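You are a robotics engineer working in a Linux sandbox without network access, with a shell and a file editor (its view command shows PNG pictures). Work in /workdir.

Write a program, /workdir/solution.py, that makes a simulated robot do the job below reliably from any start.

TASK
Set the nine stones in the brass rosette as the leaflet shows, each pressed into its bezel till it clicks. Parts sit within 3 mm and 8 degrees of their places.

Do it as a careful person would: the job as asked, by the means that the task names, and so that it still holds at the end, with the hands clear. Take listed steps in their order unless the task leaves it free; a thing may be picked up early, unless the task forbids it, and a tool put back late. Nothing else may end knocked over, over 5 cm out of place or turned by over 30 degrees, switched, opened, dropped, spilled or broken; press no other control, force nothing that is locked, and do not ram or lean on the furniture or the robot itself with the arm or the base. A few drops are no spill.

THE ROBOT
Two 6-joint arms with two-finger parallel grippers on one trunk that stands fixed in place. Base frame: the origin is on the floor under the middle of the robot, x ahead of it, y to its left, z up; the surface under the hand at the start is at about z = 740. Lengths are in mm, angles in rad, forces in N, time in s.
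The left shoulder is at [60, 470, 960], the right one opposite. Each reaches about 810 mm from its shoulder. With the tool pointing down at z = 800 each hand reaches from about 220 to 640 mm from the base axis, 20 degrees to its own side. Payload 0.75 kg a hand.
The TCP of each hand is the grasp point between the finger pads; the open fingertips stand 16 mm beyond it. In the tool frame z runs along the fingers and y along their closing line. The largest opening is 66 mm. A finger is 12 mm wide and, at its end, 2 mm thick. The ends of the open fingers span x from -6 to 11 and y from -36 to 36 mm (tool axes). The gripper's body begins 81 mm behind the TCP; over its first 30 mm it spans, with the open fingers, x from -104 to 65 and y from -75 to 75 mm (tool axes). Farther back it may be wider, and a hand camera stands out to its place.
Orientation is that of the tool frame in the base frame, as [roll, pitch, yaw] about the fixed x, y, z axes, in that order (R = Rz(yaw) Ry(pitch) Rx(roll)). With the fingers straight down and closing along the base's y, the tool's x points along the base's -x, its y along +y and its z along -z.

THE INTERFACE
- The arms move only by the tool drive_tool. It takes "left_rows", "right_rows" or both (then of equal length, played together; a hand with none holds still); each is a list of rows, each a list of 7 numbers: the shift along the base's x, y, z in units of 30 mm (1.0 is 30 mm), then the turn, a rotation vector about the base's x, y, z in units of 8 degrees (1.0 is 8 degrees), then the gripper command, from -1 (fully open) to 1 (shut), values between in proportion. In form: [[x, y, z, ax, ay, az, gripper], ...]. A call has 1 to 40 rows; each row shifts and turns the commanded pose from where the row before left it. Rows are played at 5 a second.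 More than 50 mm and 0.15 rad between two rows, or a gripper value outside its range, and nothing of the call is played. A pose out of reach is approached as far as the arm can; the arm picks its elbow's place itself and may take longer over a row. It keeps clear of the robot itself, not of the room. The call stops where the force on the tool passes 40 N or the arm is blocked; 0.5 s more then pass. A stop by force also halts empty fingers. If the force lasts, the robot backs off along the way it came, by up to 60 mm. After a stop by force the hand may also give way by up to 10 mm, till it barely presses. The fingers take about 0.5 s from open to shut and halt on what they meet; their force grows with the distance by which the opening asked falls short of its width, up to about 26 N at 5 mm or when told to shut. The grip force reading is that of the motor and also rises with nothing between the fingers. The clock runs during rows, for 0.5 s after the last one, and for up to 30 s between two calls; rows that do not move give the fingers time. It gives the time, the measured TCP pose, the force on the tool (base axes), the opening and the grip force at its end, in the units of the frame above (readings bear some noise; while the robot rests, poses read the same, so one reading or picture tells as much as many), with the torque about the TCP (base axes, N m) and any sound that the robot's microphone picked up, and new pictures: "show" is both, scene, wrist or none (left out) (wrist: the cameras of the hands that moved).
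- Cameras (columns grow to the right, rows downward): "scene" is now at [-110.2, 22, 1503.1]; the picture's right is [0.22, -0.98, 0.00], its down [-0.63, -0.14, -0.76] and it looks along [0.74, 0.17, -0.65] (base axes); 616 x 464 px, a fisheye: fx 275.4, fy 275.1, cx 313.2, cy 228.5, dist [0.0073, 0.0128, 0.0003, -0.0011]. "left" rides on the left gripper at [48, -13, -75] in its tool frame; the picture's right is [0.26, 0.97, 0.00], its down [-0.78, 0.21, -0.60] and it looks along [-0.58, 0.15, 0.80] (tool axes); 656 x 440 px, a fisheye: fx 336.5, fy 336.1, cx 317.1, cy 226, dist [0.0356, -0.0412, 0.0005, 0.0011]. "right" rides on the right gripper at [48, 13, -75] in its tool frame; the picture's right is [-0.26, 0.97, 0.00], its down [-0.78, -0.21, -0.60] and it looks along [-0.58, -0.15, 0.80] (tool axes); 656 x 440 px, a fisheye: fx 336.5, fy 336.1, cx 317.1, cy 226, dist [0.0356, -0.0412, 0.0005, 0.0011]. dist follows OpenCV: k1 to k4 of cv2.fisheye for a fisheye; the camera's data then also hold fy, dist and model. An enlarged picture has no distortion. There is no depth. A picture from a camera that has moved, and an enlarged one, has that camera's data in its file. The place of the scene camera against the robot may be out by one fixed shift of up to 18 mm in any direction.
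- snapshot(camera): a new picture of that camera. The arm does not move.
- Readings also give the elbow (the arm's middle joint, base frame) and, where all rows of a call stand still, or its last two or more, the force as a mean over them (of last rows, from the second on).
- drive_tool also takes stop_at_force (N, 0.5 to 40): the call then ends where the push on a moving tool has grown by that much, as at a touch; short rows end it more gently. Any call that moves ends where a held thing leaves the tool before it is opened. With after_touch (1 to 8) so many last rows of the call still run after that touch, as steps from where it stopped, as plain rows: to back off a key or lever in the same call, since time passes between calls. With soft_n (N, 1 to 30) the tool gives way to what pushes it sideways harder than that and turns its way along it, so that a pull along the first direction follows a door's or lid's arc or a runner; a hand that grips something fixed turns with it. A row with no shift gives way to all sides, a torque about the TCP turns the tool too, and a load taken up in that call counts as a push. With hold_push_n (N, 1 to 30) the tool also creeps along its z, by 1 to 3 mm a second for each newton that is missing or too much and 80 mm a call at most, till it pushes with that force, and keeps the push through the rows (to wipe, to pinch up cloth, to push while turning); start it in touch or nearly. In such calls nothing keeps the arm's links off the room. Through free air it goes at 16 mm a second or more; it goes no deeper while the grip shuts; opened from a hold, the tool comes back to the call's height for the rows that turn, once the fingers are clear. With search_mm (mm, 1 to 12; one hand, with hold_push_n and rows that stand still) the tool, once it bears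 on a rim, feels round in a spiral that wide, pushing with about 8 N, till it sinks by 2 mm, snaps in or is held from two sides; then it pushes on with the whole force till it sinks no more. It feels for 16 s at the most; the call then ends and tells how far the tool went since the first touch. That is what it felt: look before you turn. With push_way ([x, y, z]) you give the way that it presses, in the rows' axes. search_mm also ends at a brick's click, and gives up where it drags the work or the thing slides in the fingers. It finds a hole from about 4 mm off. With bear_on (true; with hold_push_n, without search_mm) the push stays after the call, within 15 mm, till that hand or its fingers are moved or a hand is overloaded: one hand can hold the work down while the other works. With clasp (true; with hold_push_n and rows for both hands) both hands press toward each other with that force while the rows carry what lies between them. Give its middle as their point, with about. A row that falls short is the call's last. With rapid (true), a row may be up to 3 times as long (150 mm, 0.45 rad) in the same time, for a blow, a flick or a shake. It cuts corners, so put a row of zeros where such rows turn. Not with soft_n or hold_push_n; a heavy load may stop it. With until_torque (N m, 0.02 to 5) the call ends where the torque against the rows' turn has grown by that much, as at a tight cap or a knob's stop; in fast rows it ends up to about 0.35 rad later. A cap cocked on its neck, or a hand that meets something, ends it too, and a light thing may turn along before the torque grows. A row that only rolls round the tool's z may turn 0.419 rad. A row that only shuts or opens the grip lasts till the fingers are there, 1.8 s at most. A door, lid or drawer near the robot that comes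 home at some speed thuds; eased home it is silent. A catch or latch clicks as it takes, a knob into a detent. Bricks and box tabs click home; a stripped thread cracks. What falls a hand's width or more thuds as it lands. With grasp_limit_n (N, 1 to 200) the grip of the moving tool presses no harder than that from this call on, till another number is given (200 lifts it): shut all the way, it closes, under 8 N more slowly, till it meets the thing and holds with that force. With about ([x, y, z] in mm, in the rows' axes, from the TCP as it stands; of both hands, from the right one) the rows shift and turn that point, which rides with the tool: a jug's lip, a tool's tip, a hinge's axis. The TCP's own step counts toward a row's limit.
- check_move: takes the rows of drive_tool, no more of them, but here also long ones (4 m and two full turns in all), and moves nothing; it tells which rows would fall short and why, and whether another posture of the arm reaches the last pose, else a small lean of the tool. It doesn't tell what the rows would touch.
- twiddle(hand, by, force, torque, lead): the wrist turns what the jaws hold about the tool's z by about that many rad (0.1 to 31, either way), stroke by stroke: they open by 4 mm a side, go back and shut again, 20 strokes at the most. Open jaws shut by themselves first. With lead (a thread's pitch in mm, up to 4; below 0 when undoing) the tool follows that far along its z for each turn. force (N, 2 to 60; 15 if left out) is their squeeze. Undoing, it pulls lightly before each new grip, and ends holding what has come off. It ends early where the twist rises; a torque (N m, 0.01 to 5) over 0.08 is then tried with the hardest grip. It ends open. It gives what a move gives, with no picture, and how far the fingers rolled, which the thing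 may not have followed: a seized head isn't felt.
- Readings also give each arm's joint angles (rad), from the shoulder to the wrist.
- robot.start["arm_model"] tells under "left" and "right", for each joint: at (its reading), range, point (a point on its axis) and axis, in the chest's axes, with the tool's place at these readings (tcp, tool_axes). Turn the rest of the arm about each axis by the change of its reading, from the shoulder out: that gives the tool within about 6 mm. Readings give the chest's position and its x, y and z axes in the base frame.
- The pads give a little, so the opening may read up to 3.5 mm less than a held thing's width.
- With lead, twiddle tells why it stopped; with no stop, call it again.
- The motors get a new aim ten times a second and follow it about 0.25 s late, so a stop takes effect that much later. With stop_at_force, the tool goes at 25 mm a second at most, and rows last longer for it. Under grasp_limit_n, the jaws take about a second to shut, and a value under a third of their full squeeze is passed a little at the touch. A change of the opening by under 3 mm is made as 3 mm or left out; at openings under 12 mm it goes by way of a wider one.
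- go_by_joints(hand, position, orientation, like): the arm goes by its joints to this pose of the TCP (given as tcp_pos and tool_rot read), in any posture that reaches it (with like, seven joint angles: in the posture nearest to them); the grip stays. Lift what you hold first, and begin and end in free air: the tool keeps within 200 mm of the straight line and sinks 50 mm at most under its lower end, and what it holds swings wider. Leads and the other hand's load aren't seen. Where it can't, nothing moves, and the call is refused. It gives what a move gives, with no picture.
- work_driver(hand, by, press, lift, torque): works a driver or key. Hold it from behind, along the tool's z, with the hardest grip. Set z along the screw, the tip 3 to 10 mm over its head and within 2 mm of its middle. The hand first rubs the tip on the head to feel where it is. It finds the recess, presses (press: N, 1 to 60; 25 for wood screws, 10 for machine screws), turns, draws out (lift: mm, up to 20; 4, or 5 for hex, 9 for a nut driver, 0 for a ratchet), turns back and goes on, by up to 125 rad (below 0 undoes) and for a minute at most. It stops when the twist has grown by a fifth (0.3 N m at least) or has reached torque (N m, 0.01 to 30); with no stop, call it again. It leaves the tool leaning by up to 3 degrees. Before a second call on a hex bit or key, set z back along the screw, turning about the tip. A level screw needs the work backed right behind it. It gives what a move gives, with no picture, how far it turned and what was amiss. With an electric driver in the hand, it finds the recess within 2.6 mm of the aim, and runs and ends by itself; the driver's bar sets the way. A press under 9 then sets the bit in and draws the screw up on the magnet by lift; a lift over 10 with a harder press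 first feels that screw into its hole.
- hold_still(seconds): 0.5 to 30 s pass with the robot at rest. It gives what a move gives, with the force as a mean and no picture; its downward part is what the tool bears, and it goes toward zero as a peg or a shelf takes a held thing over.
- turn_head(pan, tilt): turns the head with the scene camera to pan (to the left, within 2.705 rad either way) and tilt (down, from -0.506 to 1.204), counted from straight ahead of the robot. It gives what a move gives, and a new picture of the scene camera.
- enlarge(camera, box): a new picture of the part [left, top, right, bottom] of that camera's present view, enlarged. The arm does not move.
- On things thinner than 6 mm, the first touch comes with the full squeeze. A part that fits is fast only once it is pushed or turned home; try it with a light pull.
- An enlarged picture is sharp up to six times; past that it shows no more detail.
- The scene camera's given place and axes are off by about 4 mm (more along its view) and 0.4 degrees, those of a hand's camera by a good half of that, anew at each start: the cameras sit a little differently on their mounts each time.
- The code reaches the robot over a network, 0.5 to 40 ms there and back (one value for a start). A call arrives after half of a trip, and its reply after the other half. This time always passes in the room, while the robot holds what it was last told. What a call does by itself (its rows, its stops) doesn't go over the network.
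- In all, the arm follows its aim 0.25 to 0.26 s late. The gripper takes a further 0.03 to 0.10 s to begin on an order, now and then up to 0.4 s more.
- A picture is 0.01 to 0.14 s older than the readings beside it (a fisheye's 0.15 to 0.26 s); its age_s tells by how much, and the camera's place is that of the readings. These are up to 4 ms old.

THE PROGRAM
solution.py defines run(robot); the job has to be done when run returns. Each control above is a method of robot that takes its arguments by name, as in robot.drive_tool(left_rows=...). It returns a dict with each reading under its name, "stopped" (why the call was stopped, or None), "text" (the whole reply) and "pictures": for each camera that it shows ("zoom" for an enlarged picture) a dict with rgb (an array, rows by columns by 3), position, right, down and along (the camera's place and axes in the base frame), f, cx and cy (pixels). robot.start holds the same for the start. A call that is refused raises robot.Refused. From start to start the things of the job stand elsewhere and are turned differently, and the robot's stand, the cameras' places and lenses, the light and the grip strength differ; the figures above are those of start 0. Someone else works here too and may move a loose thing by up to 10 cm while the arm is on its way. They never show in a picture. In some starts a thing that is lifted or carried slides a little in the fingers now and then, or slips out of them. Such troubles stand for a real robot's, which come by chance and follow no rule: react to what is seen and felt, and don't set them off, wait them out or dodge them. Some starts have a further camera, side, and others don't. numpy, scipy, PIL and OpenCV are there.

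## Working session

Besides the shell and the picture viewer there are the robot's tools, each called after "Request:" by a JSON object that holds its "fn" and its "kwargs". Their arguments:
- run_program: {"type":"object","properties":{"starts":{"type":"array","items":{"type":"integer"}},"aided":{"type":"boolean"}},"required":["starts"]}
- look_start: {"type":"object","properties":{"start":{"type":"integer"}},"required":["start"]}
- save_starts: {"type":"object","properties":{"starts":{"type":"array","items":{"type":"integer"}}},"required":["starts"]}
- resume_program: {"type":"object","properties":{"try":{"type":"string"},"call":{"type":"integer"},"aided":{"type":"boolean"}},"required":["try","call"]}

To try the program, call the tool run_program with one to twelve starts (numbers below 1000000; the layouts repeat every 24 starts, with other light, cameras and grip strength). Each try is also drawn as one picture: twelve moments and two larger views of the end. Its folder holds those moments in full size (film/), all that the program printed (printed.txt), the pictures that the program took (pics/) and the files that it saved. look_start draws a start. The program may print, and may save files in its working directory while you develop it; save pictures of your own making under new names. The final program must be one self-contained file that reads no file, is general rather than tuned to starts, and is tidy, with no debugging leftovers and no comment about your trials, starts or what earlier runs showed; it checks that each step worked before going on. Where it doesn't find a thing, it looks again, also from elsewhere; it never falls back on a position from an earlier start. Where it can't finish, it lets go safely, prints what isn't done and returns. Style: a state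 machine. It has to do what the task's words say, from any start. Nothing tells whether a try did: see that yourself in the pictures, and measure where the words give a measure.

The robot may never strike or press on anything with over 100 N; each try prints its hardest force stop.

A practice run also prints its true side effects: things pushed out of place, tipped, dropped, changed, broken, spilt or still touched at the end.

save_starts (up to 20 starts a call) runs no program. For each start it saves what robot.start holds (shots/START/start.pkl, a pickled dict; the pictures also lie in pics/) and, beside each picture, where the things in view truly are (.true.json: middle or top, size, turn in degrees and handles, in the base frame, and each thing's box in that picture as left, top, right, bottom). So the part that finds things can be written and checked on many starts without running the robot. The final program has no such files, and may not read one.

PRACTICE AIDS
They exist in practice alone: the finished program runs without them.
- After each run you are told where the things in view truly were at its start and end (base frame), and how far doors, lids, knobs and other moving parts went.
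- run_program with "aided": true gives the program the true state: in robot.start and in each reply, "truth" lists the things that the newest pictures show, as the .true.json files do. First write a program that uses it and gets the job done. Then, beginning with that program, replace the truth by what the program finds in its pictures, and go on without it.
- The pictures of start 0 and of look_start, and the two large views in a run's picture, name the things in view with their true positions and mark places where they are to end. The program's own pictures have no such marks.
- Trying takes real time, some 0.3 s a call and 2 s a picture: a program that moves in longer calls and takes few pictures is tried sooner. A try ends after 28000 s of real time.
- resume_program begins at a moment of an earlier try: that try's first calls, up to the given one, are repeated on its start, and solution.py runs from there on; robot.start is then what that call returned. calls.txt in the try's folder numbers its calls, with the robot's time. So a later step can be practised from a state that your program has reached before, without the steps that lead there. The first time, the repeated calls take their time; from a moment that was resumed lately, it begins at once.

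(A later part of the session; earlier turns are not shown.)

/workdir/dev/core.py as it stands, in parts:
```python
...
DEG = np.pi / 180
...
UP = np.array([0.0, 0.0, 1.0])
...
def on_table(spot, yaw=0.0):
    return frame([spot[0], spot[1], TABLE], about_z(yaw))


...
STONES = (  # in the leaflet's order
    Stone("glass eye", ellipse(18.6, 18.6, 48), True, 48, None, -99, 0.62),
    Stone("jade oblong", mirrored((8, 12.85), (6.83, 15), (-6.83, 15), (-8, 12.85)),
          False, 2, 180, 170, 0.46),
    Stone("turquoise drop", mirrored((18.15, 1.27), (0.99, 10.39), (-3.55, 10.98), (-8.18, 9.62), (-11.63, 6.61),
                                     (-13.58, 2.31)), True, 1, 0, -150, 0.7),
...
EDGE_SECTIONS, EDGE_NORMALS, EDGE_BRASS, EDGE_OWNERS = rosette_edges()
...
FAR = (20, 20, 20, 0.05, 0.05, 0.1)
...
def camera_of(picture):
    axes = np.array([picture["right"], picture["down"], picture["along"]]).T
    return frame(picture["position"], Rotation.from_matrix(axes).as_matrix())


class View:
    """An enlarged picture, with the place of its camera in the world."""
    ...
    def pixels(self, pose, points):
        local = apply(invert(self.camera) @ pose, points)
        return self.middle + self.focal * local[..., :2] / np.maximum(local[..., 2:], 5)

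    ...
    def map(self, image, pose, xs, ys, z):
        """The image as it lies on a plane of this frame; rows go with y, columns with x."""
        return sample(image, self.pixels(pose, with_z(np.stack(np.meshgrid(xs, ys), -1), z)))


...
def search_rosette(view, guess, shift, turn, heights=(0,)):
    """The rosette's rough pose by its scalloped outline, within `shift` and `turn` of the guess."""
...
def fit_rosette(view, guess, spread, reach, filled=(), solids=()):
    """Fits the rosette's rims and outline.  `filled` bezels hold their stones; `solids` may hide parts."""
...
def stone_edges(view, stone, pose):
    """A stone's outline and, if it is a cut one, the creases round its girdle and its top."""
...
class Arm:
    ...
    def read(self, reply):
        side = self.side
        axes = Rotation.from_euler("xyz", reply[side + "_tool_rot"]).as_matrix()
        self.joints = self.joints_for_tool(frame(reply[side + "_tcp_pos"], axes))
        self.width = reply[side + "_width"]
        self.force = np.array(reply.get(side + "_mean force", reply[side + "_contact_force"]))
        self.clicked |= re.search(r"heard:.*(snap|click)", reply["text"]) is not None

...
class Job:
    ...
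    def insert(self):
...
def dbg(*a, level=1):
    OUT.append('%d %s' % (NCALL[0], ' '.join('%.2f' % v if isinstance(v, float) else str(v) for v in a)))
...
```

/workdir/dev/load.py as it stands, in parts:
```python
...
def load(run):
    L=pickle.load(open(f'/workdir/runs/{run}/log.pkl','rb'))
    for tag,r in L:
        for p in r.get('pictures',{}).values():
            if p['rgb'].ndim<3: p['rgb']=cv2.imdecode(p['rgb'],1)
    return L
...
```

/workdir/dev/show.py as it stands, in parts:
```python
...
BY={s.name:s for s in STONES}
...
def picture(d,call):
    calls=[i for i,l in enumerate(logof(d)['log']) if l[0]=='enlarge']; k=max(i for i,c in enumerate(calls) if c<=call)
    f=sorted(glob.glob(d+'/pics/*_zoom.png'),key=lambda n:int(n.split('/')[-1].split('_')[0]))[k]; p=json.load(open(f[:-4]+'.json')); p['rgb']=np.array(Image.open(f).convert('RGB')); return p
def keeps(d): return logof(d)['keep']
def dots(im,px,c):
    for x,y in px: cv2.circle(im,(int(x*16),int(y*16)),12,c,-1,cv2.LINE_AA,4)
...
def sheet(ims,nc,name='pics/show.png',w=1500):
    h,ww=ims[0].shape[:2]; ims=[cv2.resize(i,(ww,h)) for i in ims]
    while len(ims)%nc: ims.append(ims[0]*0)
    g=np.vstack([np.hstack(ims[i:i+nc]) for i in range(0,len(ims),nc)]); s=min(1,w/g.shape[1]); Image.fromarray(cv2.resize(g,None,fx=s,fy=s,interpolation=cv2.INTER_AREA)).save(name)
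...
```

```bash
cd /workdir && cat dev/p4.py dev/p5.py; cat dev/mk.sh dev/hook.py
```

```text
# ---------------------------------------------------------------- the table, seen from the head

def upright(pose):
    return frame(pose[:3, 3], about_z(yaw_of(pose)))


def apart(first, second):
    """Distance along the table, and turn, between two frames."""
    return length(first[:2, 3] - second[:2, 3]), abs(wrap(yaw_of(first) - yaw_of(second)))


class Scene:
    """The scene camera, and where each thing was last seen."""

    def __init__(self, robot):
        self.robot = robot
        self.pans = cycle((0.0, 0.3, -0.3))
        self.correction = np.eye(4)     # of the camera's given place
        self.lens = self.camera = None
        self.rosette = None
        self.leaflet = None
        self.loose = {}     # the pose of each stone that isn't set yet
        self.filled = []    # the stones that have clicked in
        self.tried = {stone: [] for stone in STONES}    # the grips, so that a further try can differ
        self.turn_head()

    def turn_head(self):
        self.lens = self.robot.turn_head(pan=next(self.pans), tilt=0.87)["pictures"]["scene"]
        self.camera = self.correction @ camera_of(self.lens)

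    def stones(self):
        return {**self.loose, **{stone: self.rosette @ stone.seat for stone in self.filled}}

    def on_rosette(self, spots):
        return length(spots[..., :2] - self.rosette[:2, 3]) < ROSETTE_RADIUS + 2

    def before_leaflet(self):
        behind = apply(invert(self.leaflet), AREA)
        return (behind[..., 0] < 0) | (abs(behind[..., 1]) > LEAFLET_WIDTH / 2 + 100)

    def look(self, points):
        """An enlarged view that holds these points."""
        local = apply(invert(self.camera), np.reshape(points, (-1, 3)))
        off = length(local[:, :2]) + 1e-9
        pixels = self.lens["f"] * local[:, :2] * (np.arctan2(off, local[:, 2]) / off)[:, None]
        half = max(np.ptp(pixels, axis=0).max() / 2, 52)
        middle = (pixels.min(0) + pixels.max(0)) / 2 + [self.lens["cx"], self.lens["cy"]]
        middle = np.clip(middle, half, np.array(self.lens["rgb"].shape[1::-1]) - half)
        box = [int(edge) for edge in (*(middle - half), *(middle + half))]
        return View(self.robot.enlarge(camera="scene", box=box)["pictures"]["zoom"], self.camera)

    def survey(self):
        """Brings the places of the rosette and of the stones on the table up to date."""
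        overview = self.look(AREA[[0, 0, -1, -1], [0, -1, 0, -1]])
        self.find_rosette(overview)
        overview.camera = self.camera
        if self.leaflet is None:
            self.leaflet = find_leaflet(overview, self.rosette[:2, 3] + [200, 0])
        allowed = self.before_leaflet() & ~self.on_rosette(AREA)
        spots = {stone: find_blobs(overview, stone, allowed) for stone in STONES if stone not in self.filled}
        self.loose = {stone: pose for stone, pose in self.loose.items()
                      if any(length(spot - pose[:2, 3]) < 11 for spot in spots.get(stone, ()))}
        for stone in spots:
            if stone not in self.loose:
                self.find_stone(stone, spots[stone])

    def find_rosette(self, overview):
        if self.rosette is not None:
            fit = fit_rosette(overview, self.rosette, FLAT, 5, self.filled)
            distance, turn = apart(fit.pose, self.rosette)
            if fit.share > 0.5 and distance < 1 and turn < 0.7 * DEG:
                return
        guess = search_rosette(overview, on_table((480, 0)), 350, np.pi / 8)
        view = self.look(guess[:3, 3])
        first = self.rosette is None
        guess = search_rosette(view, guess, 16, 6 * DEG, (-20, -10, 0, 10, 20) if first else (0,))
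        spread = (20, 20, 20, 0.01, 0.01, 0.1) if first else FLAT
        fit = max((fit_rosette(view, guess @ turned(k * np.pi / 4), spread, 4, self.filled) for k in range(8)),
                  key=lambda fit: fit.share)
        dbg('scene rosette', fit.share, to_vector(fit.pose) * MD)  #dbg
        if fit.share < 0.5:
            self.turn_head()
            raise Setback("the rosette isn't to be seen")
        self.rosette = on_table(fit.pose[:2, 3], yaw_of(fit.pose))
        if first:   # the rosette lies flat on the table, which corrects the camera's height and tilt
            self.correction = self.rosette @ invert(fit.pose)
            self.camera = self.correction @ self.camera

    def follow_rosette(self, shift):
        """Finds the rosette again after a hand has dragged it by about this shift."""
        guess = on_table(self.rosette[:3, 3] + shift, yaw_of(self.rosette))
        view = self.look(guess[:3, 3])
        fit = fit_rosette(view, guess, FLAT, 6, self.filled)
        dbg('follow', fit.share, fit.count, to_vector(invert(guess) @ fit.pose) * MD, fit.pose[:2, 3], yaw_of(fit.pose) / DEG)  #dbg
        keep('rosette', view, guess=guess, pose=fit.pose, share=fit.share, filled=len(self.filled), solids=[], sight=FAR)  #dbg
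        if fit.share < 0.35:
            raise Setback("the rosette doesn't follow the hand")
        self.rosette = on_table(fit.pose[:2, 3], yaw_of(fit.pose))

    def is_free(self, spot):
        return all(length(spot - pose[:2, 3]) > stone.radius for stone, pose in self.stones().items())

    def find_stone(self, stone, spots):
        for spot in filter(self.is_free, spots):
            guess = on_table(spot)
            view = self.look(guess[:3, 3])
            fit = search_stone(view, stone, guess, 12, (20, 20, 0.3, 0.01, 0.01, 1))
            dbg('scene', stone.name, fit.share, to_vector(fit.pose) * MD)  #dbg
            keep('scene stone', view, stone=stone.name, guess=guess, pose=fit.pose, share=fit.share)  #dbg
            if fit.share > 0.65:
                self.loose[stone] = on_table(fit.pose[:2, 3], yaw_of(fit.pose))
                return

    def note(self, stone, pose):
        """Takes down a stone's place.  On the rosette it is put so high that a grip on it clears the rims."""
        floor = RIM_TOP + 1.5 - GRIP_HEIGHT if self.on_rosette(pose[:2, 3]) else 0
        self.loose[stone] = raised(on_table(pose[:2, 3], yaw_of(pose)), floor)

    def find_stray(self, stone, view):
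        """Searches a hand's view for a stone, which may also lie on the rosette; True if it is found."""
        allowed = self.before_leaflet()
        for other, pose in self.stones().items():
            allowed &= length(AREA[..., :2] - pose[:2, 3]) > other.radius + 3
        fits = []
        for spot in ((self.rosette @ stone.seat)[:2, 3], *find_blobs(view, stone, allowed)):
            guess, spread = (raised(on_table(spot), 7), ASKEW) if self.on_rosette(spot) else (on_table(spot), STANDING)
            if within(view, view.pixels(guess, [UP])).all():
                fits.append(search_stone(view, stone, guess, 15, spread))
                dbg('stray', stone.name, fits[-1].share, fits[-1].count, to_vector(fits[-1].pose) * MD)  #dbg
                keep('stray', view, stone=stone.name, guess=guess, pose=fits[-1].pose, share=fits[-1].share)  #dbg
        fits = [fit for fit in fits if fit.share > 0.55 and self.is_free(fit.pose[:2, 3])]
        if fits:
            self.note(stone, max(fits, key=lambda fit: fit.share).pose)
        return bool(fits)


# ---------------------------------------------------------------- planning

LEANS = np.array([-12, 0, 8, 14, 20, 25, 30, 35, 40, 44, 48, 52]) * DEG
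WORK_REACH = 495.0      # of the rosette's middle from the working arm's shoulder
PICK_REACH = 545.0      # of a stone that is laid ready for that arm
DECK_EDGE = 178.0       # the robot's own deck, with some room to spare, ends at this x
DECK_TOP = 855.0
HOVER = 45.0            # of the fingertips over a grip, for a look at it
CARRY = 29.0            # of a carried stone over the table
SPOTS = np.stack(np.meshgrid(np.arange(270, 641.0, 15), np.arange(-390, 391.0, 15)), -1).reshape(-1, 2)
LOOKOUTS = np.array([(x, y) for y in (0, 160, 320) for x in (300, 450, 600)], float)    # on an arm's own side


def leaning(lean):
    """From an upright grip to the hand's frame, with the fingers pointing forward by `lean`."""
    return frame([3 * np.sin(lean), 0, 0], about_y(-lean))


def is_clear(arm, scene, hand, opening):
    """Whether the hand stays off the leaflet, which leans back, and off the robot's deck."""
    body = apply(invert(scene.leaflet) @ hand, HAND_BODY)
    if np.any((body[:, 0] > 0.4 * body[:, 2] - 10) & (abs(body[:, 1]) < LEAFLET_WIDTH / 2 + 80)):
        return False
    corners = np.r_[HAND_BODY, finger(opening, -1, 55), finger(opening, 1, 55)]
    true, read = frame(-arm.errors[9:12]) @ hand, arm.tool_at(arm.joints_for(hand)) @ HAND
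    points = np.r_[apply(true, corners), apply(read, corners)]
    return not np.any((points[:, 0] < DECK_EDGE) & (points[:, 2] < DECK_TOP))


def crowding(scene, stone, hand, opening):
    """By how much the open fingers come too near to other stones."""
    ends = apply(hand, np.r_[finger(opening, -1, 13), finger(opening, 1, 13)])[:, :2]
    gaps = [length(ends - pose[:2, 3]).min() - other.radius
            for other, pose in scene.stones().items() if other is not stone]
    return max(0.0, 5 - min(gaps, default=5))


def open_for(grip):
    return min(grip.width + 16, FULL_OPENING)


@dataclass
class Grasp:
    cost: float
    grip: Grip
    hand: np.ndarray


def plan_grasp(arm, scene, stone, lean, most_risk, extra=lambda hand: 0.0):
    """The cheapest way for this arm to take a stone at this lean, or None."""
    options = []
    for grip in (grip for grip in stone.grips if grip.risk < most_risk):
        hand = scene.loose[stone] @ grip.place @ leaning(lean)
        margin = min(arm.margin(hand), arm.margin(raised(hand, HOVER)) + 0.03)
        if margin > 0 and is_clear(arm, scene, hand, open_for(grip)):
            repeats = sum(apart(grip.place, tried.place)[1] < 25 * DEG for tried in scene.tried[stone])
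            cost = (2 * grip.risk + 3 * max(0.0, 0.07 - margin) + 0.02 * abs(arm.joints_for(hand)[5])
                    + 0.2 * crowding(scene, stone, hand, open_for(grip)) + 0.05 * repeats + extra(hand))
            options.append(Grasp(cost, grip, hand))
    return min(options, key=lambda grasp: grasp.cost, default=None)


def seat_turn(arm, rosette, stone, held):
    """The turn, among those in which the stone fits its bezel, that suits the arm best, and its cost."""
    def cost(turn):
        hand = rosette @ stone.seat @ turned(turn) @ invert(held)
        return 0.03 * abs(arm.joints_for(hand)[5]) + (10 if arm.margin(hand) < 0.02 else 0)

    return min((cost(turn), turn) for turn in np.arange(stone.symmetry) * 2 * np.pi / stone.symmetry)


def plan_setting(arm, scene, stone):
    """A grasp from straight above with which the stone can also be put into its bezel, or None."""
    grasp = plan_grasp(arm, scene, stone, 0.0, 0.16,
                       lambda hand: seat_turn(arm, scene.rosette, stone, invert(hand) @ scene.loose[stone])[0])
    return grasp if grasp and grasp.cost < 5 else None


def track_gap(rosette, goal, spots):
    """How far these spots stay from the rosette, loop and all, as it slides straight to the goal."""
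    loop = rosette[:2, 0] * 106
    return np.minimum(off_segment(spots, rosette[:2, 3], goal) - ROSETTE_RADIUS,
                      off_segment(spots, rosette[:2, 3] + loop, goal + loop) - 12)


def in_the_way(scene, goal):
    return [stone for stone, pose in scene.loose.items()
            if 0 < track_gap(scene.rosette, scene.rosette[:2, 3], pose[:2, 3])
            and track_gap(scene.rosette, goal, pose[:2, 3]) < stone.radius + 6]


def plan_workplace(arms, scene):
    """The arm that is to set the stones, and the spot where the rosette is to lie meanwhile."""
    options = []
    for arm in arms:
        passes = sum(arm.distance(pose[:2, 3]) > PICK_REACH + 30 for pose in scene.loose.values())
        for spot in [scene.rosette[:2, 3], *SPOTS]:
            if spot[0] > 345 and abs(spot[1]) < 330 and 380 < arm.distance(spot) <= WORK_REACH:
                slide = length(spot - scene.rosette[:2, 3])
                options.append((slide + 40 * len(in_the_way(scene, spot)) + 25 * passes, arm, spot))
    return min(options, key=lambda option: option[0])[1:]


def set_down_pose(arm, hand, held, spot):
    """The hand's pose that stands the held stone on this spot; a leaning hand faces away from its shoulder."""
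    stone = hand @ held
    heading = arm.bearing(stone[:2, 3]) if tilt_of(hand) < 4 * DEG else yaw_of(hand)
    return on_table(spot, yaw_of(stone) + arm.bearing(spot) - heading) @ invert(held)


def plan_shift(arms, worker, scene, stone, workplace):
    """How to bring a stone off the rosette's track and toward the worker, as (arm, grasp, spot), or None."""
    pose = scene.loose[stone]
    others = [other[:2, 3] for name, other in scene.loose.items() if name is not stone]
    room = np.min([length(SPOTS - other) for other in others] + [np.full(len(SPOTS), 100.0)], 0)
    gap = track_gap(scene.rosette, workplace, SPOTS)
    costs = (0.02 * np.maximum(worker.distance(SPOTS) - PICK_REACH, 0) + 0.002 * length(SPOTS - pose[:2, 3])
             + 0.01 * np.maximum(75 - room, 0) + 0.01 * np.maximum(55 - gap, 0))
    order = [k for k in costs.argsort() if room[k] > 52 and gap[k] > 36 and length(SPOTS[k] - pose[:2, 3]) > 25]
    options = []
    for arm in arms:
        for lean in LEANS:
            grasp = plan_grasp(arm, scene, stone, lean, 1.0)
            if grasp is None:
                continue
            for k in order:
                if arm.distance(SPOTS[k]) < 600 + 180 * lean:
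                    end = set_down_pose(arm, grasp.hand, invert(grasp.hand) @ pose, SPOTS[k])
                    if arm.margin(end) > 0.03 and is_clear(arm, scene, end, open_for(grasp.grip)):
                        options.append((grasp.cost + costs[k] + 0.5 * abs(lean), arm, grasp, SPOTS[k]))
                        break
    return min(options, key=lambda option: option[0])[1:] if options else None


def plan_slide(arm, scene, goal):
    """A grip on the rosette's middle, and the farthest pose toward the goal that it can be slid to with it.

    The fingers take two flats of the sixteen-sided middle bezel, so that the rosette keeps its turn.
    """
    start = scene.rosette
    turn = wrap(yaw_of(goal) - yaw_of(start))
    grips = [frame([0, 0, PLATE_TOP + 0.8 + 5 * np.sin(abs(lean))], about_z(flat)) @ leaning(lean)
             for lean in LEANS for flat in (np.arange(16) + 0.5) * np.pi / 8]
    for share in (1, 0.8, 0.6, 0.4, 0.2):
        end = on_table(start[:2, 3] + share * (goal[:2, 3] - start[:2, 3]), yaw_of(start) + share * turn)
        options = []
        for grip in grips:
            margin = min(arm.margin(raised(pose @ grip, height)) for pose in (start, end) for height in (0, HOVER))
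            if margin > 0 and all(is_clear(arm, scene, pose @ grip, 56) for pose in (start, end)):
                wrist = np.max([abs(arm.joints_for(pose @ grip)[[3, 5]]) for pose in (start, end)], 0)
                options.append((tilt_of(grip) + 8 * max(0.0, 0.08 - margin) + wrist @ [0.2, 0.02], grip))
        if options:
            return min(options, key=lambda option: option[0])[1], end
    raise Setback("the rosette is out of the %s arm's reach" % arm.side)


def plan_views(arm, scene, spot, count, distances=(90, 130, 190)):
    """Poses, as unlike each other as may be, from which the hand's camera sees a spot on the table."""
    options = []
    for heading in arm.bearing(spot) + np.array([0, -35, 35, -70, 70]) * DEG:
        for lean in np.array([0, 15, 30]) * DEG:
            for distance in distances:
                axes = about_z(heading) @ about_y(-lean)
                back = axes @ (np.array([44.5, 0, -91]) + (distance + 90) * about_y(-0.38)[:, 2])
                hand = frame(with_z(spot, TABLE) + back, axes)
                if hand[2, 3] > TABLE + 65 and arm.margin(hand) > 0.1 and is_clear(arm, scene, hand, FULL_OPENING):
                    options.append(hand)
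    chosen = options[:1]
    while 0 < len(chosen) < min(count, len(options)):
        taken = np.array([arm.joints_for(hand) for hand in chosen])
        chosen.append(max(options, key=lambda hand: length((arm.joints_for(hand) - taken) * [3, 2, 1, 1, 1, 1]).min()))
    return chosen
#!/bin/bash
cd /workdir; cat dev/p[0-9].py dev/hook.py > dev/core.py
if [ "$1" == "final" ]; then cat dev/p[0-9].py | grep -v '#dbg$' > solution.py; else cat dev/core.py $1 > solution.py; fi

import pickle, time, traceback
np.set_printoptions(precision=2, suppress=True, linewidth=200)
MD = np.array([1, 1, 1, 1 / DEG, 1 / DEG, 1 / DEG])
LOG, TRACE, KEEP, NCALL = [], [], [], [0]
OUT = []
def dbg(*a, level=1):
    OUT.append('%d %s' % (NCALL[0], ' '.join('%.2f' % v if isinstance(v, float) else str(v) for v in a)))
def trace(arm):
    TRACE.append(dict(call=NCALL[0], side=arm.side, aim=arm.aim.copy(), q=arm.joints.copy(), goal=getattr(arm, 'goal', None), heading=arm.heading.copy(), force=arm.force, width=arm.width, opening=arm.opening, errors=arm.errors.copy()))
def keep(kind, view, **kw):
    KEEP.append(dict(kind=kind, call=getattr(view, 'call', NCALL[0]), camera=view.camera.copy(), **kw))
class Rec:
    def __init__(s, robot): s._r = robot; s.start = robot.start; s.Refused = robot.Refused; LOG.append(('start', {}, s._strip(robot.start)))
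    def _strip(s, r): return {k: ({c: {a: b for a, b in p.items() if a != 'rgb'} for c, p in v.items()} if k == 'pictures' else v) for k, v in r.items()}
    def __getattr__(s, name):
        def f(**kw):
            r = getattr(s._r, name)(**kw); NCALL[0] += 1; LOG.append((name, kw, s._strip(r)))
            extra = [l for l in r.get('text', '').split('\n') if l and not l.startswith(('clock', 'left_', 'right_', 'chest', 'head', 'left joints', 'right joints', 'truth'))]
            if extra and name != 'enlarge': dbg('TEXT', str(extra)[:300])
            return r
        return f
_main = globals().get('run')
def run(robot):
    t0 = time.process_time()
    try: (globals().get('experiment') or _main)(Rec(robot))
    except Exception: print(traceback.format_exc()[-900:]); dbg(traceback.format_exc())
    finally:
        dbg('cpu', time.process_time() - t0)
        pickle.dump(dict(log=LOG, trace=TRACE, keep=KEEP), open('log.pkl', 'wb')); open('dbg.txt', 'w').write('\n'.join(OUT) + '\n')
```

```bash
cd /workdir && cat > solution.py <<'EOF'
import numpy as np
def run(robot):
    s = robot.start
    print([l for l in s['text'].split('\n') if not l.startswith(('truth','chest','head'))][:30])
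    for side in ('left','right'):
        if s[side+'_tcp_pos'][2] < 900:
            r = robot.enlarge(camera=side, box=[150, 10, 490, 350])
            for t in r.get('truth', []):
                if 'lapis' in str(t) or 'rosette' in str(t.get('name','')): print(t)
EOF
```

```text
(no output)
```

Request:
{"fn": "resume_program", "kwargs": {"try": "023_start12", "call": 573, "aided": true}}

```text
start 12: the program ran to its end; ended at 612 s after 1 calls; force stops 0; side effects: charm lapis is still touched; picture: runs/025_start12/film.png
truly, at the start (base frame, mm): turquoise drop stone middle [595.0, 81.0, 748.0], turned 161.0 degrees; carnelian square stone middle [459.0, -269.0, 749.0], turned 69.0 degrees; lapis oval stone middle [337.0, -153.0, 749.0], turned 80.0 degrees; citrine triangle stone middle [531.0, 99.0, 749.0], turned 72.0 degrees; jade oblong stone middle [369.0, 102.0, 749.0], turned 108.0 degrees; rose quartz marquise stone middle [505.0, -201.0, 749.0], turned -166.0 degrees; onyx hexagon stone middle [511.0, 203.0, 749.0], turned -127.0 degrees; amethyst trapeze stone middle [536.0, -311.0, 748.0], turned 33.0 degrees; glass eye cabochon middle [502.0, 318.0, 749.0], turned 85.0 degrees; brass rosette middle [520.0, -60.0, 745.0], turned -90.0 degrees
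truly, at the end (base frame, mm): turquoise drop stone middle [457.0, -113.0, 754.0], turned -92.0 degrees; carnelian square stone middle [459.0, -269.0, 749.0], turned 69.0 degrees; lapis oval stone middle [388.0, -180.0, 756.0], turned 86.0 degrees; citrine triangle stone middle [531.0, 99.0, 749.0], turned 72.0 degrees; jade oblong stone middle [323.0, -112.0, 754.0], turned 89.0 degrees; rose quartz marquise stone middle [505.0, -201.0, 749.0], turned -166.0 degrees; onyx hexagon stone middle [389.0, -47.0, 754.0], turned -150.0 degrees; amethyst trapeze stone middle [536.0, -311.0, 748.0], turned 33.0 degrees; glass eye cabochon middle [389.0, -113.0, 754.0], turned 19.0 degrees; brass rosette middle [399.0, -113.0, 745.0], turned -90.0 degrees; wall charm leaflet middle [798.0, -41.0, 873.0], turned -91.0 degrees
['clock: 612.2', 'left_tcp_pos: [300.5, 449.4, 995.8]', 'left_tool_rot: [3.138, -0.014, 3.14]', 'left_contact_force: [2.5, -1.5, 0.6]', 'left_moment: [-0.09, -0.06, 0.01]', 'left_width: 32.2', 'left_grip_force: 0.0', 'left_joint angles: [0.087, -0.356, 0.0, 2.149, -0.002, 1.361, 0.084]', 'left_elbow: [12.0, 473.9, 1261.9]', 'right_tcp_pos: [393.1, -179.4, 780.7]', 'right_tool_rot: [3.121, -0.033, -1.599]', 'right_contact_force: [0.9, 1.8, 11.1]', 'right_moment: [-0.22, 0.13, 0.02]', 'right_width: 0.0', 'right_grip_force: 18.5', 'right_joint angles: [0.723, 0.606, 0.0, 1.662, -0.012, 0.913, -0.813]', 'right_elbow: [225.0, -324.9, 1172.9]', "right joints allow a turn about the tool's z of: [3.84, -2.094]"]
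{'name': 'lapis oval stone', 'centre': [388.0, -180.0, 756.0], 'size': [30.0, 20.0, 17.0], 'yaw': 86.0, 'tilt': 16, 'foot_top_z': [743.0, 769.0]}
{'name': 'brass rosette', 'centre': [399.0, -113.0, 745.0], 'size': [196.0, 216.0, 10.0], 'yaw': -90.0, 'tilt': 0, 'foot_top_z': [740.0, 750.0]}
```

Request:
{"fn": "resume_program", "kwargs": {"try": "023_start12", "call": 558, "aided": true}}

```text
start 12: the program ran to its end; ended at 599 s after 1 calls; force stops 0; side effects: charm lapis is still touched; picture: runs/026_start12/film.png
truly, at the start (base frame, mm): turquoise drop stone middle [595.0, 81.0, 748.0], turned 161.0 degrees; carnelian square stone middle [459.0, -269.0, 749.0], turned 69.0 degrees; lapis oval stone middle [337.0, -153.0, 749.0], turned 80.0 degrees; citrine triangle stone middle [531.0, 99.0, 749.0], turned 72.0 degrees; jade oblong stone middle [369.0, 102.0, 749.0], turned 108.0 degrees; rose quartz marquise stone middle [505.0, -201.0, 749.0], turned -166.0 degrees; onyx hexagon stone middle [511.0, 203.0, 749.0], turned -127.0 degrees; amethyst trapeze stone middle [536.0, -311.0, 748.0], turned 33.0 degrees; glass eye cabochon middle [502.0, 318.0, 749.0], turned 85.0 degrees; brass rosette middle [520.0, -60.0, 745.0], turned -90.0 degrees
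truly, at the end (base frame, mm): turquoise drop stone middle [457.0, -113.0, 754.0], turned -92.0 degrees; carnelian square stone middle [459.0, -269.0, 749.0], turned 69.0 degrees; lapis oval stone middle [386.0, -181.0, 759.0], turned 86.0 degrees; citrine triangle stone middle [531.0, 99.0, 749.0], turned 72.0 degrees; jade oblong stone middle [323.0, -112.0, 754.0], turned 89.0 degrees; rose quartz marquise stone middle [505.0, -201.0, 749.0], turned -166.0 degrees; onyx hexagon stone middle [389.0, -47.0, 754.0], turned -150.0 degrees; amethyst trapeze stone middle [536.0, -311.0, 748.0], turned 33.0 degrees; glass eye cabochon middle [389.0, -113.0, 754.0], turned 19.0 degrees; brass rosette middle [399.0, -113.0, 745.0], turned -90.0 degrees; wall charm leaflet middle [798.0, -41.0, 873.0], turned -91.0 degrees
['clock: 599.3', 'left_tcp_pos: [300.6, 449.4, 995.8]', 'left_tool_rot: [3.138, -0.014, 3.14]', 'left_contact_force: [2.5, -1.5, 0.6]', 'left_moment: [-0.09, -0.06, 0.01]', 'left_width: 32.2', 'left_grip_force: 0.0', 'left_joint angles: [0.087, -0.356, 0.0, 2.149, -0.002, 1.361, 0.084]', 'left_elbow: [12.0, 473.9, 1261.9]', 'right_tcp_pos: [388.9, -181.6, 769.4]', 'right_tool_rot: [3.134, -0.021, -1.608]', 'right_contact_force: [-1.4, 0.2, 6.8]', 'right_moment: [-0.17, 0.2, -0.02]', 'right_width: 18.4', 'right_grip_force: 26.3', 'right_joint angles: [0.724, 0.609, 0.0, 1.705, -0.014, 0.848, -0.801]', 'right_elbow: [225.0, -323.9, 1171.9]', "right joints allow a turn about the tool's z of: [3.84, -2.269]"]
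{'name': 'lapis oval stone', 'centre': [386.0, -181.0, 759.0], 'size': [30.0, 20.0, 17.0], 'yaw': 86.0, 'tilt': 1, 'foot_top_z': [750.0, 767.0]}
{'name': 'brass rosette', 'centre': [399.0, -113.0, 745.0], 'size': [196.0, 216.0, 10.0], 'yaw': -90.0, 'tilt': 0, 'foot_top_z': [740.0, 750.0]}
```

Request:
{"fn": "resume_program", "kwargs": {"try": "023_start12", "call": 561, "aided": true}}

```text
start 12: the program ran to its end; ended at 602 s after 1 calls; force stops 0; side effects: none; picture: runs/027_start12/film.png
truly, at the start (base frame, mm): turquoise drop stone middle [595.0, 81.0, 748.0], turned 161.0 degrees; carnelian square stone middle [459.0, -269.0, 749.0], turned 69.0 degrees; lapis oval stone middle [337.0, -153.0, 749.0], turned 80.0 degrees; citrine triangle stone middle [531.0, 99.0, 749.0], turned 72.0 degrees; jade oblong stone middle [369.0, 102.0, 749.0], turned 108.0 degrees; rose quartz marquise stone middle [505.0, -201.0, 749.0], turned -166.0 degrees; onyx hexagon stone middle [511.0, 203.0, 749.0], turned -127.0 degrees; amethyst trapeze stone middle [536.0, -311.0, 748.0], turned 33.0 degrees; glass eye cabochon middle [502.0, 318.0, 749.0], turned 85.0 degrees; brass rosette middle [520.0, -60.0, 745.0], turned -90.0 degrees
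truly, at the end (base frame, mm): turquoise drop stone middle [457.0, -113.0, 754.0], turned -92.0 degrees; carnelian square stone middle [459.0, -269.0, 749.0], turned 69.0 degrees; lapis oval stone middle [388.0, -180.0, 756.0], turned 86.0 degrees; citrine triangle stone middle [531.0, 99.0, 749.0], turned 72.0 degrees; jade oblong stone middle [323.0, -112.0, 754.0], turned 89.0 degrees; rose quartz marquise stone middle [505.0, -201.0, 749.0], turned -166.0 degrees; onyx hexagon stone middle [389.0, -47.0, 754.0], turned -150.0 degrees; amethyst trapeze stone middle [536.0, -311.0, 748.0], turned 33.0 degrees; glass eye cabochon middle [389.0, -113.0, 754.0], turned 19.0 degrees; brass rosette middle [399.0, -113.0, 745.0], turned -90.0 degrees; wall charm leaflet middle [798.0, -41.0, 873.0], turned -91.0 degrees
['1.49 times; it has an f, cx and cy of its own']
{'name': 'lapis oval stone', 'centre': [388.0, -180.0, 756.0], 'size': [30.0, 20.0, 17.0], 'yaw': 86.0, 'tilt': 16, 'foot_top_z': [743.0, 769.0]}
{'name': 'brass rosette', 'centre': [399.0, -113.0, 745.0], 'size': [196.0, 216.0, 10.0], 'yaw': -90.0, 'tilt': 0, 'foot_top_z': [740.0, 750.0]}
```

Request:
{"fn": "resume_program", "kwargs": {"try": "023_start12", "call": 574, "aided": true}}

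```text
start 12: the program ran to its end; ended at 614 s after 1 calls; force stops 0; side effects: charm lapis is still touched; picture: runs/028_start12/film.png
truly, at the start (base frame, mm): turquoise drop stone middle [595.0, 81.0, 748.0], turned 161.0 degrees; carnelian square stone middle [459.0, -269.0, 749.0], turned 69.0 degrees; lapis oval stone middle [337.0, -153.0, 749.0], turned 80.0 degrees; citrine triangle stone middle [531.0, 99.0, 749.0], turned 72.0 degrees; jade oblong stone middle [369.0, 102.0, 749.0], turned 108.0 degrees; rose quartz marquise stone middle [505.0, -201.0, 749.0], turned -166.0 degrees; onyx hexagon stone middle [511.0, 203.0, 749.0], turned -127.0 degrees; amethyst trapeze stone middle [536.0, -311.0, 748.0], turned 33.0 degrees; glass eye cabochon middle [502.0, 318.0, 749.0], turned 85.0 degrees; brass rosette middle [520.0, -60.0, 745.0], turned -90.0 degrees
truly, at the end (base frame, mm): turquoise drop stone middle [457.0, -113.0, 754.0], turned -92.0 degrees; carnelian square stone middle [459.0, -269.0, 749.0], turned 69.0 degrees; lapis oval stone middle [388.0, -180.0, 756.0], turned 86.0 degrees; jade oblong stone middle [323.0, -112.0, 754.0], turned 89.0 degrees; rose quartz marquise stone middle [505.0, -201.0, 749.0], turned -166.0 degrees; onyx hexagon stone middle [389.0, -47.0, 754.0], turned -150.0 degrees; amethyst trapeze stone middle [536.0, -311.0, 748.0], turned 33.0 degrees; glass eye cabochon middle [389.0, -113.0, 754.0], turned 19.0 degrees; brass rosette middle [399.0, -113.0, 745.0], turned -90.0 degrees; wall charm leaflet middle [798.0, -41.0, 873.0], turned -91.0 degrees
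['clock: 614.0', 'left_tcp_pos: [300.5, 449.4, 995.8]', 'left_tool_rot: [3.138, -0.014, 3.14]', 'left_contact_force: [2.5, -1.5, 0.6]', 'left_mean force: [2.92, -0.47, 0.42]', 'left_moment: [-0.04, -0.04, -0.01]', 'left_width: 32.2', 'left_grip_force: 0.1', 'left_joint angles: [0.087, -0.356, 0.0, 2.149, -0.002, 1.361, 0.084]', 'left_elbow: [11.9, 473.9, 1261.9]', 'right_tcp_pos: [394.0, -179.6, 780.5]', 'right_tool_rot: [3.124, -0.03, -1.6]', 'right_contact_force: [0.9, 0.6, 14.8]', 'right_mean force: [0.9, 0.11, 14.24]', 'right_moment: [-0.27, 0.14, 0.0]', 'right_width: 0.0', 'right_grip_force: 18.2', 'right_joint angles: [0.721, 0.604, 0.0, 1.665, -0.012, 0.908, -0.813]', 'right_elbow: [225.0, -324.8, 1173.1]', "right joints allow a turn about the tool's z of: [3.84, -2.094]"]
{'name': 'lapis oval stone', 'centre': [388.0, -180.0, 756.0], 'size': [30.0, 20.0, 17.0], 'yaw': 86.0, 'tilt': 17, 'foot_top_z': [743.0, 769.0]}
{'name': 'brass rosette', 'centre': [399.0, -113.0, 745.0], 'size': [196.0, 216.0, 10.0], 'yaw': -90.0, 'tilt': 0, 'foot_top_z': [740.0, 750.0]}
```

Request:
{"fn": "resume_program", "kwargs": {"try": "023_start12", "call": 576, "aided": true}}

```text
start 12: the program ran to its end; ended at 617 s after 1 calls; force stops 0; side effects: charm lapis is still touched; picture: runs/029_start12/film.png
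truly, at the start (base frame, mm): turquoise drop stone middle [595.0, 81.0, 748.0], turned 161.0 degrees; carnelian square stone middle [459.0, -269.0, 749.0], turned 69.0 degrees; lapis oval stone middle [337.0, -153.0, 749.0], turned 80.0 degrees; citrine triangle stone middle [531.0, 99.0, 749.0], turned 72.0 degrees; jade oblong stone middle [369.0, 102.0, 749.0], turned 108.0 degrees; rose quartz marquise stone middle [505.0, -201.0, 749.0], turned -166.0 degrees; onyx hexagon stone middle [511.0, 203.0, 749.0], turned -127.0 degrees; amethyst trapeze stone middle [536.0, -311.0, 748.0], turned 33.0 degrees; glass eye cabochon middle [502.0, 318.0, 749.0], turned 85.0 degrees; brass rosette middle [520.0, -60.0, 745.0], turned -90.0 degrees
truly, at the end (base frame, mm): turquoise drop stone middle [452.0, -119.0, 754.0], turned -94.0 degrees; carnelian square stone middle [459.0, -269.0, 749.0], turned 69.0 degrees; lapis oval stone middle [380.0, -182.0, 756.0], turned 95.0 degrees; jade oblong stone middle [318.0, -111.0, 754.0], turned 86.0 degrees; rose quartz marquise stone middle [505.0, -201.0, 749.0], turned -166.0 degrees; onyx hexagon stone middle [388.0, -49.0, 754.0], turned -153.0 degrees; glass eye cabochon middle [384.0, -115.0, 754.0], turned 16.0 degrees; brass rosette middle [394.0, -116.0, 745.0], turned -93.0 degrees; wall charm leaflet middle [798.0, -41.0, 873.0], turned -91.0 degrees
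['clock: 617.4', 'left_tcp_pos: [300.5, 449.4, 995.8]', 'left_tool_rot: [3.138, -0.014, 3.14]', 'left_contact_force: [2.5, -1.5, 0.6]', 'left_mean force: [2.91, -0.47, 0.42]', 'left_moment: [-0.04, -0.04, -0.01]', 'left_width: 32.2', 'left_grip_force: 0.1', 'left_joint angles: [0.087, -0.356, 0.0, 2.149, -0.002, 1.361, 0.084]', 'left_elbow: [11.9, 473.9, 1261.9]', 'right_tcp_pos: [397.7, -185.0, 765.3]', 'right_tool_rot: [-3.138, -0.013, -1.609]', 'right_contact_force: [6.2, 2.2, 12.9]', 'right_mean force: [5.7, 1.89, 13.27]', 'right_moment: [-0.16, 0.14, 0.02]', 'right_width: 0.0', 'right_grip_force: 18.1', 'right_joint angles: [0.707, 0.621, 0.0, 1.698, -0.017, 0.829, -0.815]', 'right_elbow: [230.0, -324.8, 1169.1]', "right joints allow a turn about the tool's z of: [3.84, -2.269]"]
{'name': 'lapis oval stone', 'centre': [380.0, -182.0, 756.0], 'size': [30.0, 20.0, 17.0], 'yaw': 95.0, 'tilt': 100, 'foot_top_z': [744.0, 767.0]}
{'name': 'brass rosette', 'centre': [394.0, -116.0, 745.0], 'size': [196.0, 216.0, 10.0], 'yaw': -93.0, 'tilt': 0, 'foot_top_z': [740.0, 750.0]}
```

Request:
{"fn": "resume_program", "kwargs": {"try": "023_start12", "call": 537, "aided": true}}

```text
start 12: the program ran to its end; ended at 583 s after 1 calls; force stops 0; side effects: charm lapis is still touched; picture: runs/030_start12/film.png
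truly, at the start (base frame, mm): turquoise drop stone middle [595.0, 81.0, 748.0], turned 161.0 degrees; carnelian square stone middle [459.0, -269.0, 749.0], turned 69.0 degrees; lapis oval stone middle [337.0, -153.0, 749.0], turned 80.0 degrees; citrine triangle stone middle [531.0, 99.0, 749.0], turned 72.0 degrees; jade oblong stone middle [369.0, 102.0, 749.0], turned 108.0 degrees; rose quartz marquise stone middle [505.0, -201.0, 749.0], turned -166.0 degrees; onyx hexagon stone middle [511.0, 203.0, 749.0], turned -127.0 degrees; amethyst trapeze stone middle [536.0, -311.0, 748.0], turned 33.0 degrees; glass eye cabochon middle [502.0, 318.0, 749.0], turned 85.0 degrees; brass rosette middle [520.0, -60.0, 745.0], turned -90.0 degrees
truly, at the end (base frame, mm): carnelian square stone middle [459.0, -269.0, 749.0], turned 69.0 degrees; lapis oval stone middle [266.0, -217.0, 749.0], turned 81.0 degrees; citrine triangle stone middle [531.0, 99.0, 749.0], turned 72.0 degrees; jade oblong stone middle [323.0, -112.0, 754.0], turned 89.0 degrees; rose quartz marquise stone middle [505.0, -201.0, 749.0], turned -166.0 degrees; onyx hexagon stone middle [389.0, -47.0, 754.0], turned -150.0 degrees; amethyst trapeze stone middle [536.0, -311.0, 748.0], turned 33.0 degrees; glass eye cabochon middle [389.0, -113.0, 754.0], turned 19.0 degrees; brass rosette middle [399.0, -113.0, 745.0], turned -90.0 degrees
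['clock: 582.8', 'left_tcp_pos: [300.6, 449.4, 995.8]', 'left_tool_rot: [3.138, -0.014, 3.14]', 'left_contact_force: [2.6, -1.5, 0.6]', 'left_mean force: [2.97, -0.47, 0.44]', 'left_moment: [-0.04, -0.04, -0.01]', 'left_width: 32.2', 'left_grip_force: 0.1', 'left_joint angles: [0.087, -0.356, 0.0, 2.149, -0.002, 1.361, 0.084]', 'left_elbow: [11.9, 473.9, 1261.9]', 'right_tcp_pos: [270.1, -218.1, 759.3]', 'right_tool_rot: [3.133, -0.03, -1.682]', 'right_contact_force: [0.4, 1.2, 5.6]', 'right_mean force: [0.72, 1.02, 4.55]', 'right_moment: [-0.21, 0.1, 0.04]', 'right_width: 18.4', 'right_grip_force: 26.0', 'right_joint angles: [0.881, 0.405, 0.0, 2.171, -0.017, 0.597, -0.562]', 'right_elbow: [170.0, -336.8, 1212.1]', "right joints allow a turn about the tool's z of: [3.491, -2.443]"]
{'name': 'lapis oval stone', 'centre': [266.0, -217.0, 749.0], 'size': [30.0, 20.0, 17.0], 'yaw': 81.0, 'tilt': 0, 'foot_top_z': [740.0, 757.0]}
{'name': 'brass rosette', 'centre': [399.0, -113.0, 745.0], 'size': [196.0, 216.0, 10.0], 'yaw': -90.0, 'tilt': 0, 'foot_top_z': [740.0, 750.0]}
```

Request:
{"fn": "resume_program", "kwargs": {"try": "023_start12", "call": 549, "aided": true}}

```text
start 12: the program ran to its end; ended at 593 s after 1 calls; force stops 0; side effects: charm lapis is still touched; picture: runs/031_start12/film.png
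truly, at the start (base frame, mm): turquoise drop stone middle [595.0, 81.0, 748.0], turned 161.0 degrees; carnelian square stone middle [459.0, -269.0, 749.0], turned 69.0 degrees; lapis oval stone middle [337.0, -153.0, 749.0], turned 80.0 degrees; citrine triangle stone middle [531.0, 99.0, 749.0], turned 72.0 degrees; jade oblong stone middle [369.0, 102.0, 749.0], turned 108.0 degrees; rose quartz marquise stone middle [505.0, -201.0, 749.0], turned -166.0 degrees; onyx hexagon stone middle [511.0, 203.0, 749.0], turned -127.0 degrees; amethyst trapeze stone middle [536.0, -311.0, 748.0], turned 33.0 degrees; glass eye cabochon middle [502.0, 318.0, 749.0], turned 85.0 degrees; brass rosette middle [520.0, -60.0, 745.0], turned -90.0 degrees
truly, at the end (base frame, mm): turquoise drop stone middle [457.0, -113.0, 754.0], turned -92.0 degrees; carnelian square stone middle [459.0, -269.0, 749.0], turned 69.0 degrees; lapis oval stone middle [388.0, -180.0, 769.0], turned 86.0 degrees; citrine triangle stone middle [531.0, 99.0, 749.0], turned 72.0 degrees; jade oblong stone middle [323.0, -112.0, 754.0], turned 89.0 degrees; rose quartz marquise stone middle [505.0, -201.0, 749.0], turned -166.0 degrees; onyx hexagon stone middle [389.0, -47.0, 754.0], turned -150.0 degrees; glass eye cabochon middle [389.0, -113.0, 754.0], turned 19.0 degrees; brass rosette middle [399.0, -113.0, 745.0], turned -90.0 degrees; wall charm leaflet middle [798.0, -41.0, 873.0], turned -91.0 degrees
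['clock: 593.4', 'left_tcp_pos: [300.6, 449.4, 995.8]', 'left_tool_rot: [3.138, -0.014, 3.14]', 'left_contact_force: [2.5, -1.5, 0.6]', 'left_mean force: [2.88, -0.48, 0.43]', 'left_moment: [-0.04, -0.04, -0.01]', 'left_width: 32.2', 'left_grip_force: 0.1', 'left_joint angles: [0.087, -0.356, 0.0, 2.149, -0.002, 1.361, 0.084]', 'left_elbow: [11.9, 473.9, 1261.9]', 'right_tcp_pos: [390.6, -180.1, 779.8]', 'right_tool_rot: [3.135, -0.021, -1.607]', 'right_contact_force: [0.8, 1.0, 2.2]', 'right_mean force: [1.12, 0.83, 1.73]', 'right_moment: [-0.09, 0.14, -0.02]', 'right_width: 18.4', 'right_grip_force: 26.0', 'right_joint angles: [0.724, 0.592, 0.0, 1.693, -0.014, 0.878, -0.801]', 'right_elbow: [222.0, -325.8, 1176.1]']
{'name': 'lapis oval stone', 'centre': [388.0, -180.0, 769.0], 'size': [30.0, 20.0, 17.0], 'yaw': 86.0, 'tilt': 1, 'foot_top_z': [760.0, 778.0]}
{'name': 'brass rosette', 'centre': [399.0, -113.0, 745.0], 'size': [196.0, 216.0, 10.0], 'yaw': -90.0, 'tilt': 0, 'foot_top_z': [740.0, 750.0]}
```

```bash
cd /workdir && cat dev/show.py; cat dev/stats.py; ls runs | tr '\n' ' '; grep -A3 "== PRESS" runs/024_start12/dbg.txt | head -12; cat runs/023_start12/pics/606_zoom.json
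```

```text
"""show.py RUN call... : draws the fits kept at these calls"""
import sys, json, glob; sys.path.insert(0,"/workdir/dev")
from core import *
from PIL import Image
BY={s.name:s for s in STONES}
def rundir(r): return r if r.startswith('runs/') else glob.glob('runs/%s*'%r)[0]
import functools
@functools.cache
def logof(d): return pickle.load(open(d+'/log.pkl','rb'))
def picture(d,call):
    calls=[i for i,l in enumerate(logof(d)['log']) if l[0]=='enlarge']; k=max(i for i,c in enumerate(calls) if c<=call)
    f=sorted(glob.glob(d+'/pics/*_zoom.png'),key=lambda n:int(n.split('/')[-1].split('_')[0]))[k]; p=json.load(open(f[:-4]+'.json')); p['rgb']=np.array(Image.open(f).convert('RGB')); return p
def keeps(d): return logof(d)['keep']
def dots(im,px,c):
    for x,y in px: cv2.circle(im,(int(x*16),int(y*16)),12,c,-1,cv2.LINE_AA,4)
def draw(im,v,k,pose=None,c=None):
    pose=k['pose'] if pose is None else pose
    if k['kind']=='rosette': dots(im,v.pixels(pose,EDGE_SECTIONS[:,1]),c or (255,0,255))
    else: dots(im,v.pixels(pose,stone_edges(v,BY[k['stone']],pose)[0]),c or (255,0,0))
def sheet(ims,nc,name='pics/show.png',w=1500):
    h,ww=ims[0].shape[:2]; ims=[cv2.resize(i,(ww,h)) for i in ims]
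    while len(ims)%nc: ims.append(ims[0]*0)
    g=np.vstack([np.hstack(ims[i:i+nc]) for i in range(0,len(ims),nc)]); s=min(1,w/g.shape[1]); Image.fromarray(cv2.resize(g,None,fx=s,fy=s,interpolation=cv2.INTER_AREA)).save(name)
if __name__=='__main__':
    d=rundir(sys.argv[1]); K=keeps(d); ims=[]
    for c in map(int,sys.argv[2:]):
        p=picture(d,c); im=p['rgb'].copy()
        for k in K:
            if k['call']==c: draw(im,View(p,k['camera']),k)
        cv2.putText(im,str(c),(5,25),0,.8,(255,255,255),2); ims.append(im)
    sheet(ims,min(len(ims),3) if len(ims)!=4 else 2)
import sys,glob,re,collections,numpy as np
np.set_printoptions(precision=2,suppress=True,linewidth=160)
S=collections.defaultdict(list)
num=lambda l:[float(x) for x in re.findall(r'-?\d+\.?\d*',l)]
for pre in sys.argv[1:]:
  for d in sorted(glob.glob(f'runs/{pre}*')):
    L=open(d+'/dbg.txt').read().split('\n'); st=collections.Counter(); tag=d[5:]; cur=''; off=0; pf=[]
    for l in L:
        w=l.split()
        if len(w)<2: continue
        at=f'{tag}:{w[0]}'
        if w[1]=='==':
            st[w[2]]+=1; cur=' '.join(w[3:])
            if off: S['offsets/insert'].append((off,at)); off=0
            if pf: S['click force'].append((pf[0],at)); pf=[]
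        if w[1]=='OFFSET': off+=1
        if w[1]=='press' and l.endswith('True'): pf.append(float(w[2]))
        if w[1]=='press': S['press Fz'].append((num(l)[7],at))
        if w[1] in('stone','first','held','rosette','follow'): S[w[1]].append((float(w[2]),at))
        if w[1]=='fingers': S['fingers'].append((float(w[3]),at))
        if w[1]=='scene' : S['scene '+('rosette' if w[2]=='rosette' else 'stone')].append((num(l)[1],at))
        if w[1]=='touch': S['touch'].append((num(l)[3],at))
        if w[1]=='at': S['grip miss'].append((np.linalg.norm(num(l)[1:3]),at)); S['grip dz'].append((num(l)[3],at))
        if w[1]=='down': S['down dz'].append((num(l)[3],at))
        if w[1]=='gripped' and 'of' in w: S['width-'].append((float(w[2])-float(w[4]),at))
        if w[1]=='cpu': cpu=w[2]
    print(tag,dict(st),'cpu',cpu)
for k,v in S.items():
    v.sort(); a=np.array([x for x,_ in v]); print('%-15s n=%d'%(k,len(a)),np.percentile(a,[0,1,5,50,95,99,100]),v[0][1],v[-1][1])
002_start1 003_start0 004_start0 005_start0 006_start6 007_start0 008_start0 008_start1 008_start10 008_start11 008_start2 008_start3 008_start4 008_start5 008_start6 008_start7 008_start8 008_start9 009_start0 010_start0 011_start0 012_start0 013_start0 014_start0 014_start1 014_start2 014_start3 015_start1 015_start2 015_start3 016_start28 016_start29 016_start3 016_start30 016_start31 017_start28 017_start31 017_start7 018_start28 018_start31 018_start7 019_start31 019_start32 019_start33 019_start34 019_start35 019_start7 020_start33 020_start35 021_start48 021_start49 021_start50 021_start51 021_start52 021_start53 021_start54 021_start56 022_start0 023_start12 023_start13 023_start14 023_start15 023_start16 023_start17 024_start12 025_start12 026_start12 027_start12 028_start12 029_start12 030_start12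 031_start12 188 == PRESS glass eye
189   rosette 0.88 517 [-0.32 -0.28 -0.02 -0.02  0.04  0.03]
192    creep 10.3 way [ 0.    0.53 -3.5 ] off [-0.4  -0.55] F [-3.5 -4.3  0.5]
193    creep 7.1 way [ 0.    0.5  -3.44] off [ 0.01 -0.87] F [-2.8 -2.2  1.2]
--
277 == PRESS jade oblong
278   rosette 0.85 296 [-0.49 -0.04 -0.16 -0.01  0.01  0.07]
281    creep 10.1 way [ 0.   1.2 -3.5] off [ 0.75 -0.91] F [-2.  -2.9  1.2]
282    creep 6.9 way [ 0.    0.82 -3.36] off [0.87 0.67] F [-2.4 -2.8  1.6]
--
371 == PRESS turquoise drop
372   rosette 0.67 218 [ 0.02  0.22 -0.45  0.01 -0.    0.01]
{"position": [374.9, -229.3, 879.1], "right": [-0.9576, 0.2878, 0.0079], "down": [0.2404, 0.7842, 0.572], "along": [0.1585, 0.5497, -0.8202], "f": 502.5, "cx": 320.9, "cy": 431.0, "age_s": 0.22}
```

```bash
cd /workdir && cat > dev/pl.py <<'EOF'
"""collects the press looks"""
import sys; sys.path.insert(0,'/workdir/dev')
from show import *
def looks(prefixes):
    for pre in prefixes:
        for d in sorted(glob.glob(f'runs/{pre}*')):
            try: L=open(d+'/dbg.txt').read().split('\n')
            except FileNotFoundError: continue
            for i,l in enumerate(L):
                if '== PRESS' in l:
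                    w=l.split(); name=' '.join(w[3:]); call=int(w[0])
                    ks=[k for k in keeps(d) if k['kind']=='rosette' and call<k['call']<=call+2]
                    if not ks: continue
                    k=ks[0]; touch=[m for m in L[i:i+40] if ' touch ' in m][:1]; pr=[m for m in L[i:i+45] if ' press ' in m]
                    yield d[5:]+':%d'%k['call'], BY[name], View(picture(d,k['call']),k['camera']), k['pose'], k['solids'], (touch[0].split('touch')[1] if touch else '')
def raw(run,n,stone,spot,yaw,filled):
    f=f'runs/{run}/pics/{n:03d}_zoom.png'; p=json.load(open(f[:-4]+'.json')); p['rgb']=np.array(Image.open(f).convert('RGB'))
    v=View(p,camera_of(p)); g=search_rosette(v,on_table(spot,yaw),20,6*DEG,(-6,0,6)); fit=fit_rosette(v,g,FAR,5,filled)
    return f'{run}:{n}',BY[stone],v,fit.pose,[],'share %.2f'%fit.share
if __name__=='__main__':
    ims=[]
    items=[raw('023_start12',606,'lapis oval',(389,-113),-90*DEG,STONES[:4])]+list(looks(['024']))
    for tag,stone,v,ros,solids,note in items:
        im=np.clip(v.raw,0,255).astype(np.uint8).copy()
        dots(im,v.pixels(ros,EDGE_SECTIONS[:,1]),(255,0,255)); pose=ros@stone.seat
        dots(im,v.pixels(pose,stone_edges(v,stone,pose)[0]),(255,0,0))
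        c=v.pixels(pose,8*UP).astype(int); im=cv2.getRectSubPix(im,(240,240),tuple(map(float,c))); im=cv2.resize(im,(360,360),interpolation=cv2.INTER_CUBIC); cv2.putText(im,tag,(5,20),0,.6,(255,255,255),2); ims.append(im); print(tag,note)
    sheet(ims,4)
EOF
dev/mk.sh; python3 dev/pl.py
```

```text
023_start12:606 share 0.33
024_start12:189  [-1.12 -1.92 -1.76]
024_start12:278  [-1.38 -0.97 -1.24]
024_start12:372  [-0.86  0.04 -1.31]
024_start12:461  [ 0.01 -0.79 -1.17]
024_start12:533  [ 1.54  1.18 -1.4 ]
024_start12:593  [-0.24 -1.07 -0.76]
024_start12:655  [-1.03 -0.81 -1.07]
024_start12:716  [-0.73 -1.14 -0.53]
024_start12:804  [-0.84 -1.42 -1.16]
```

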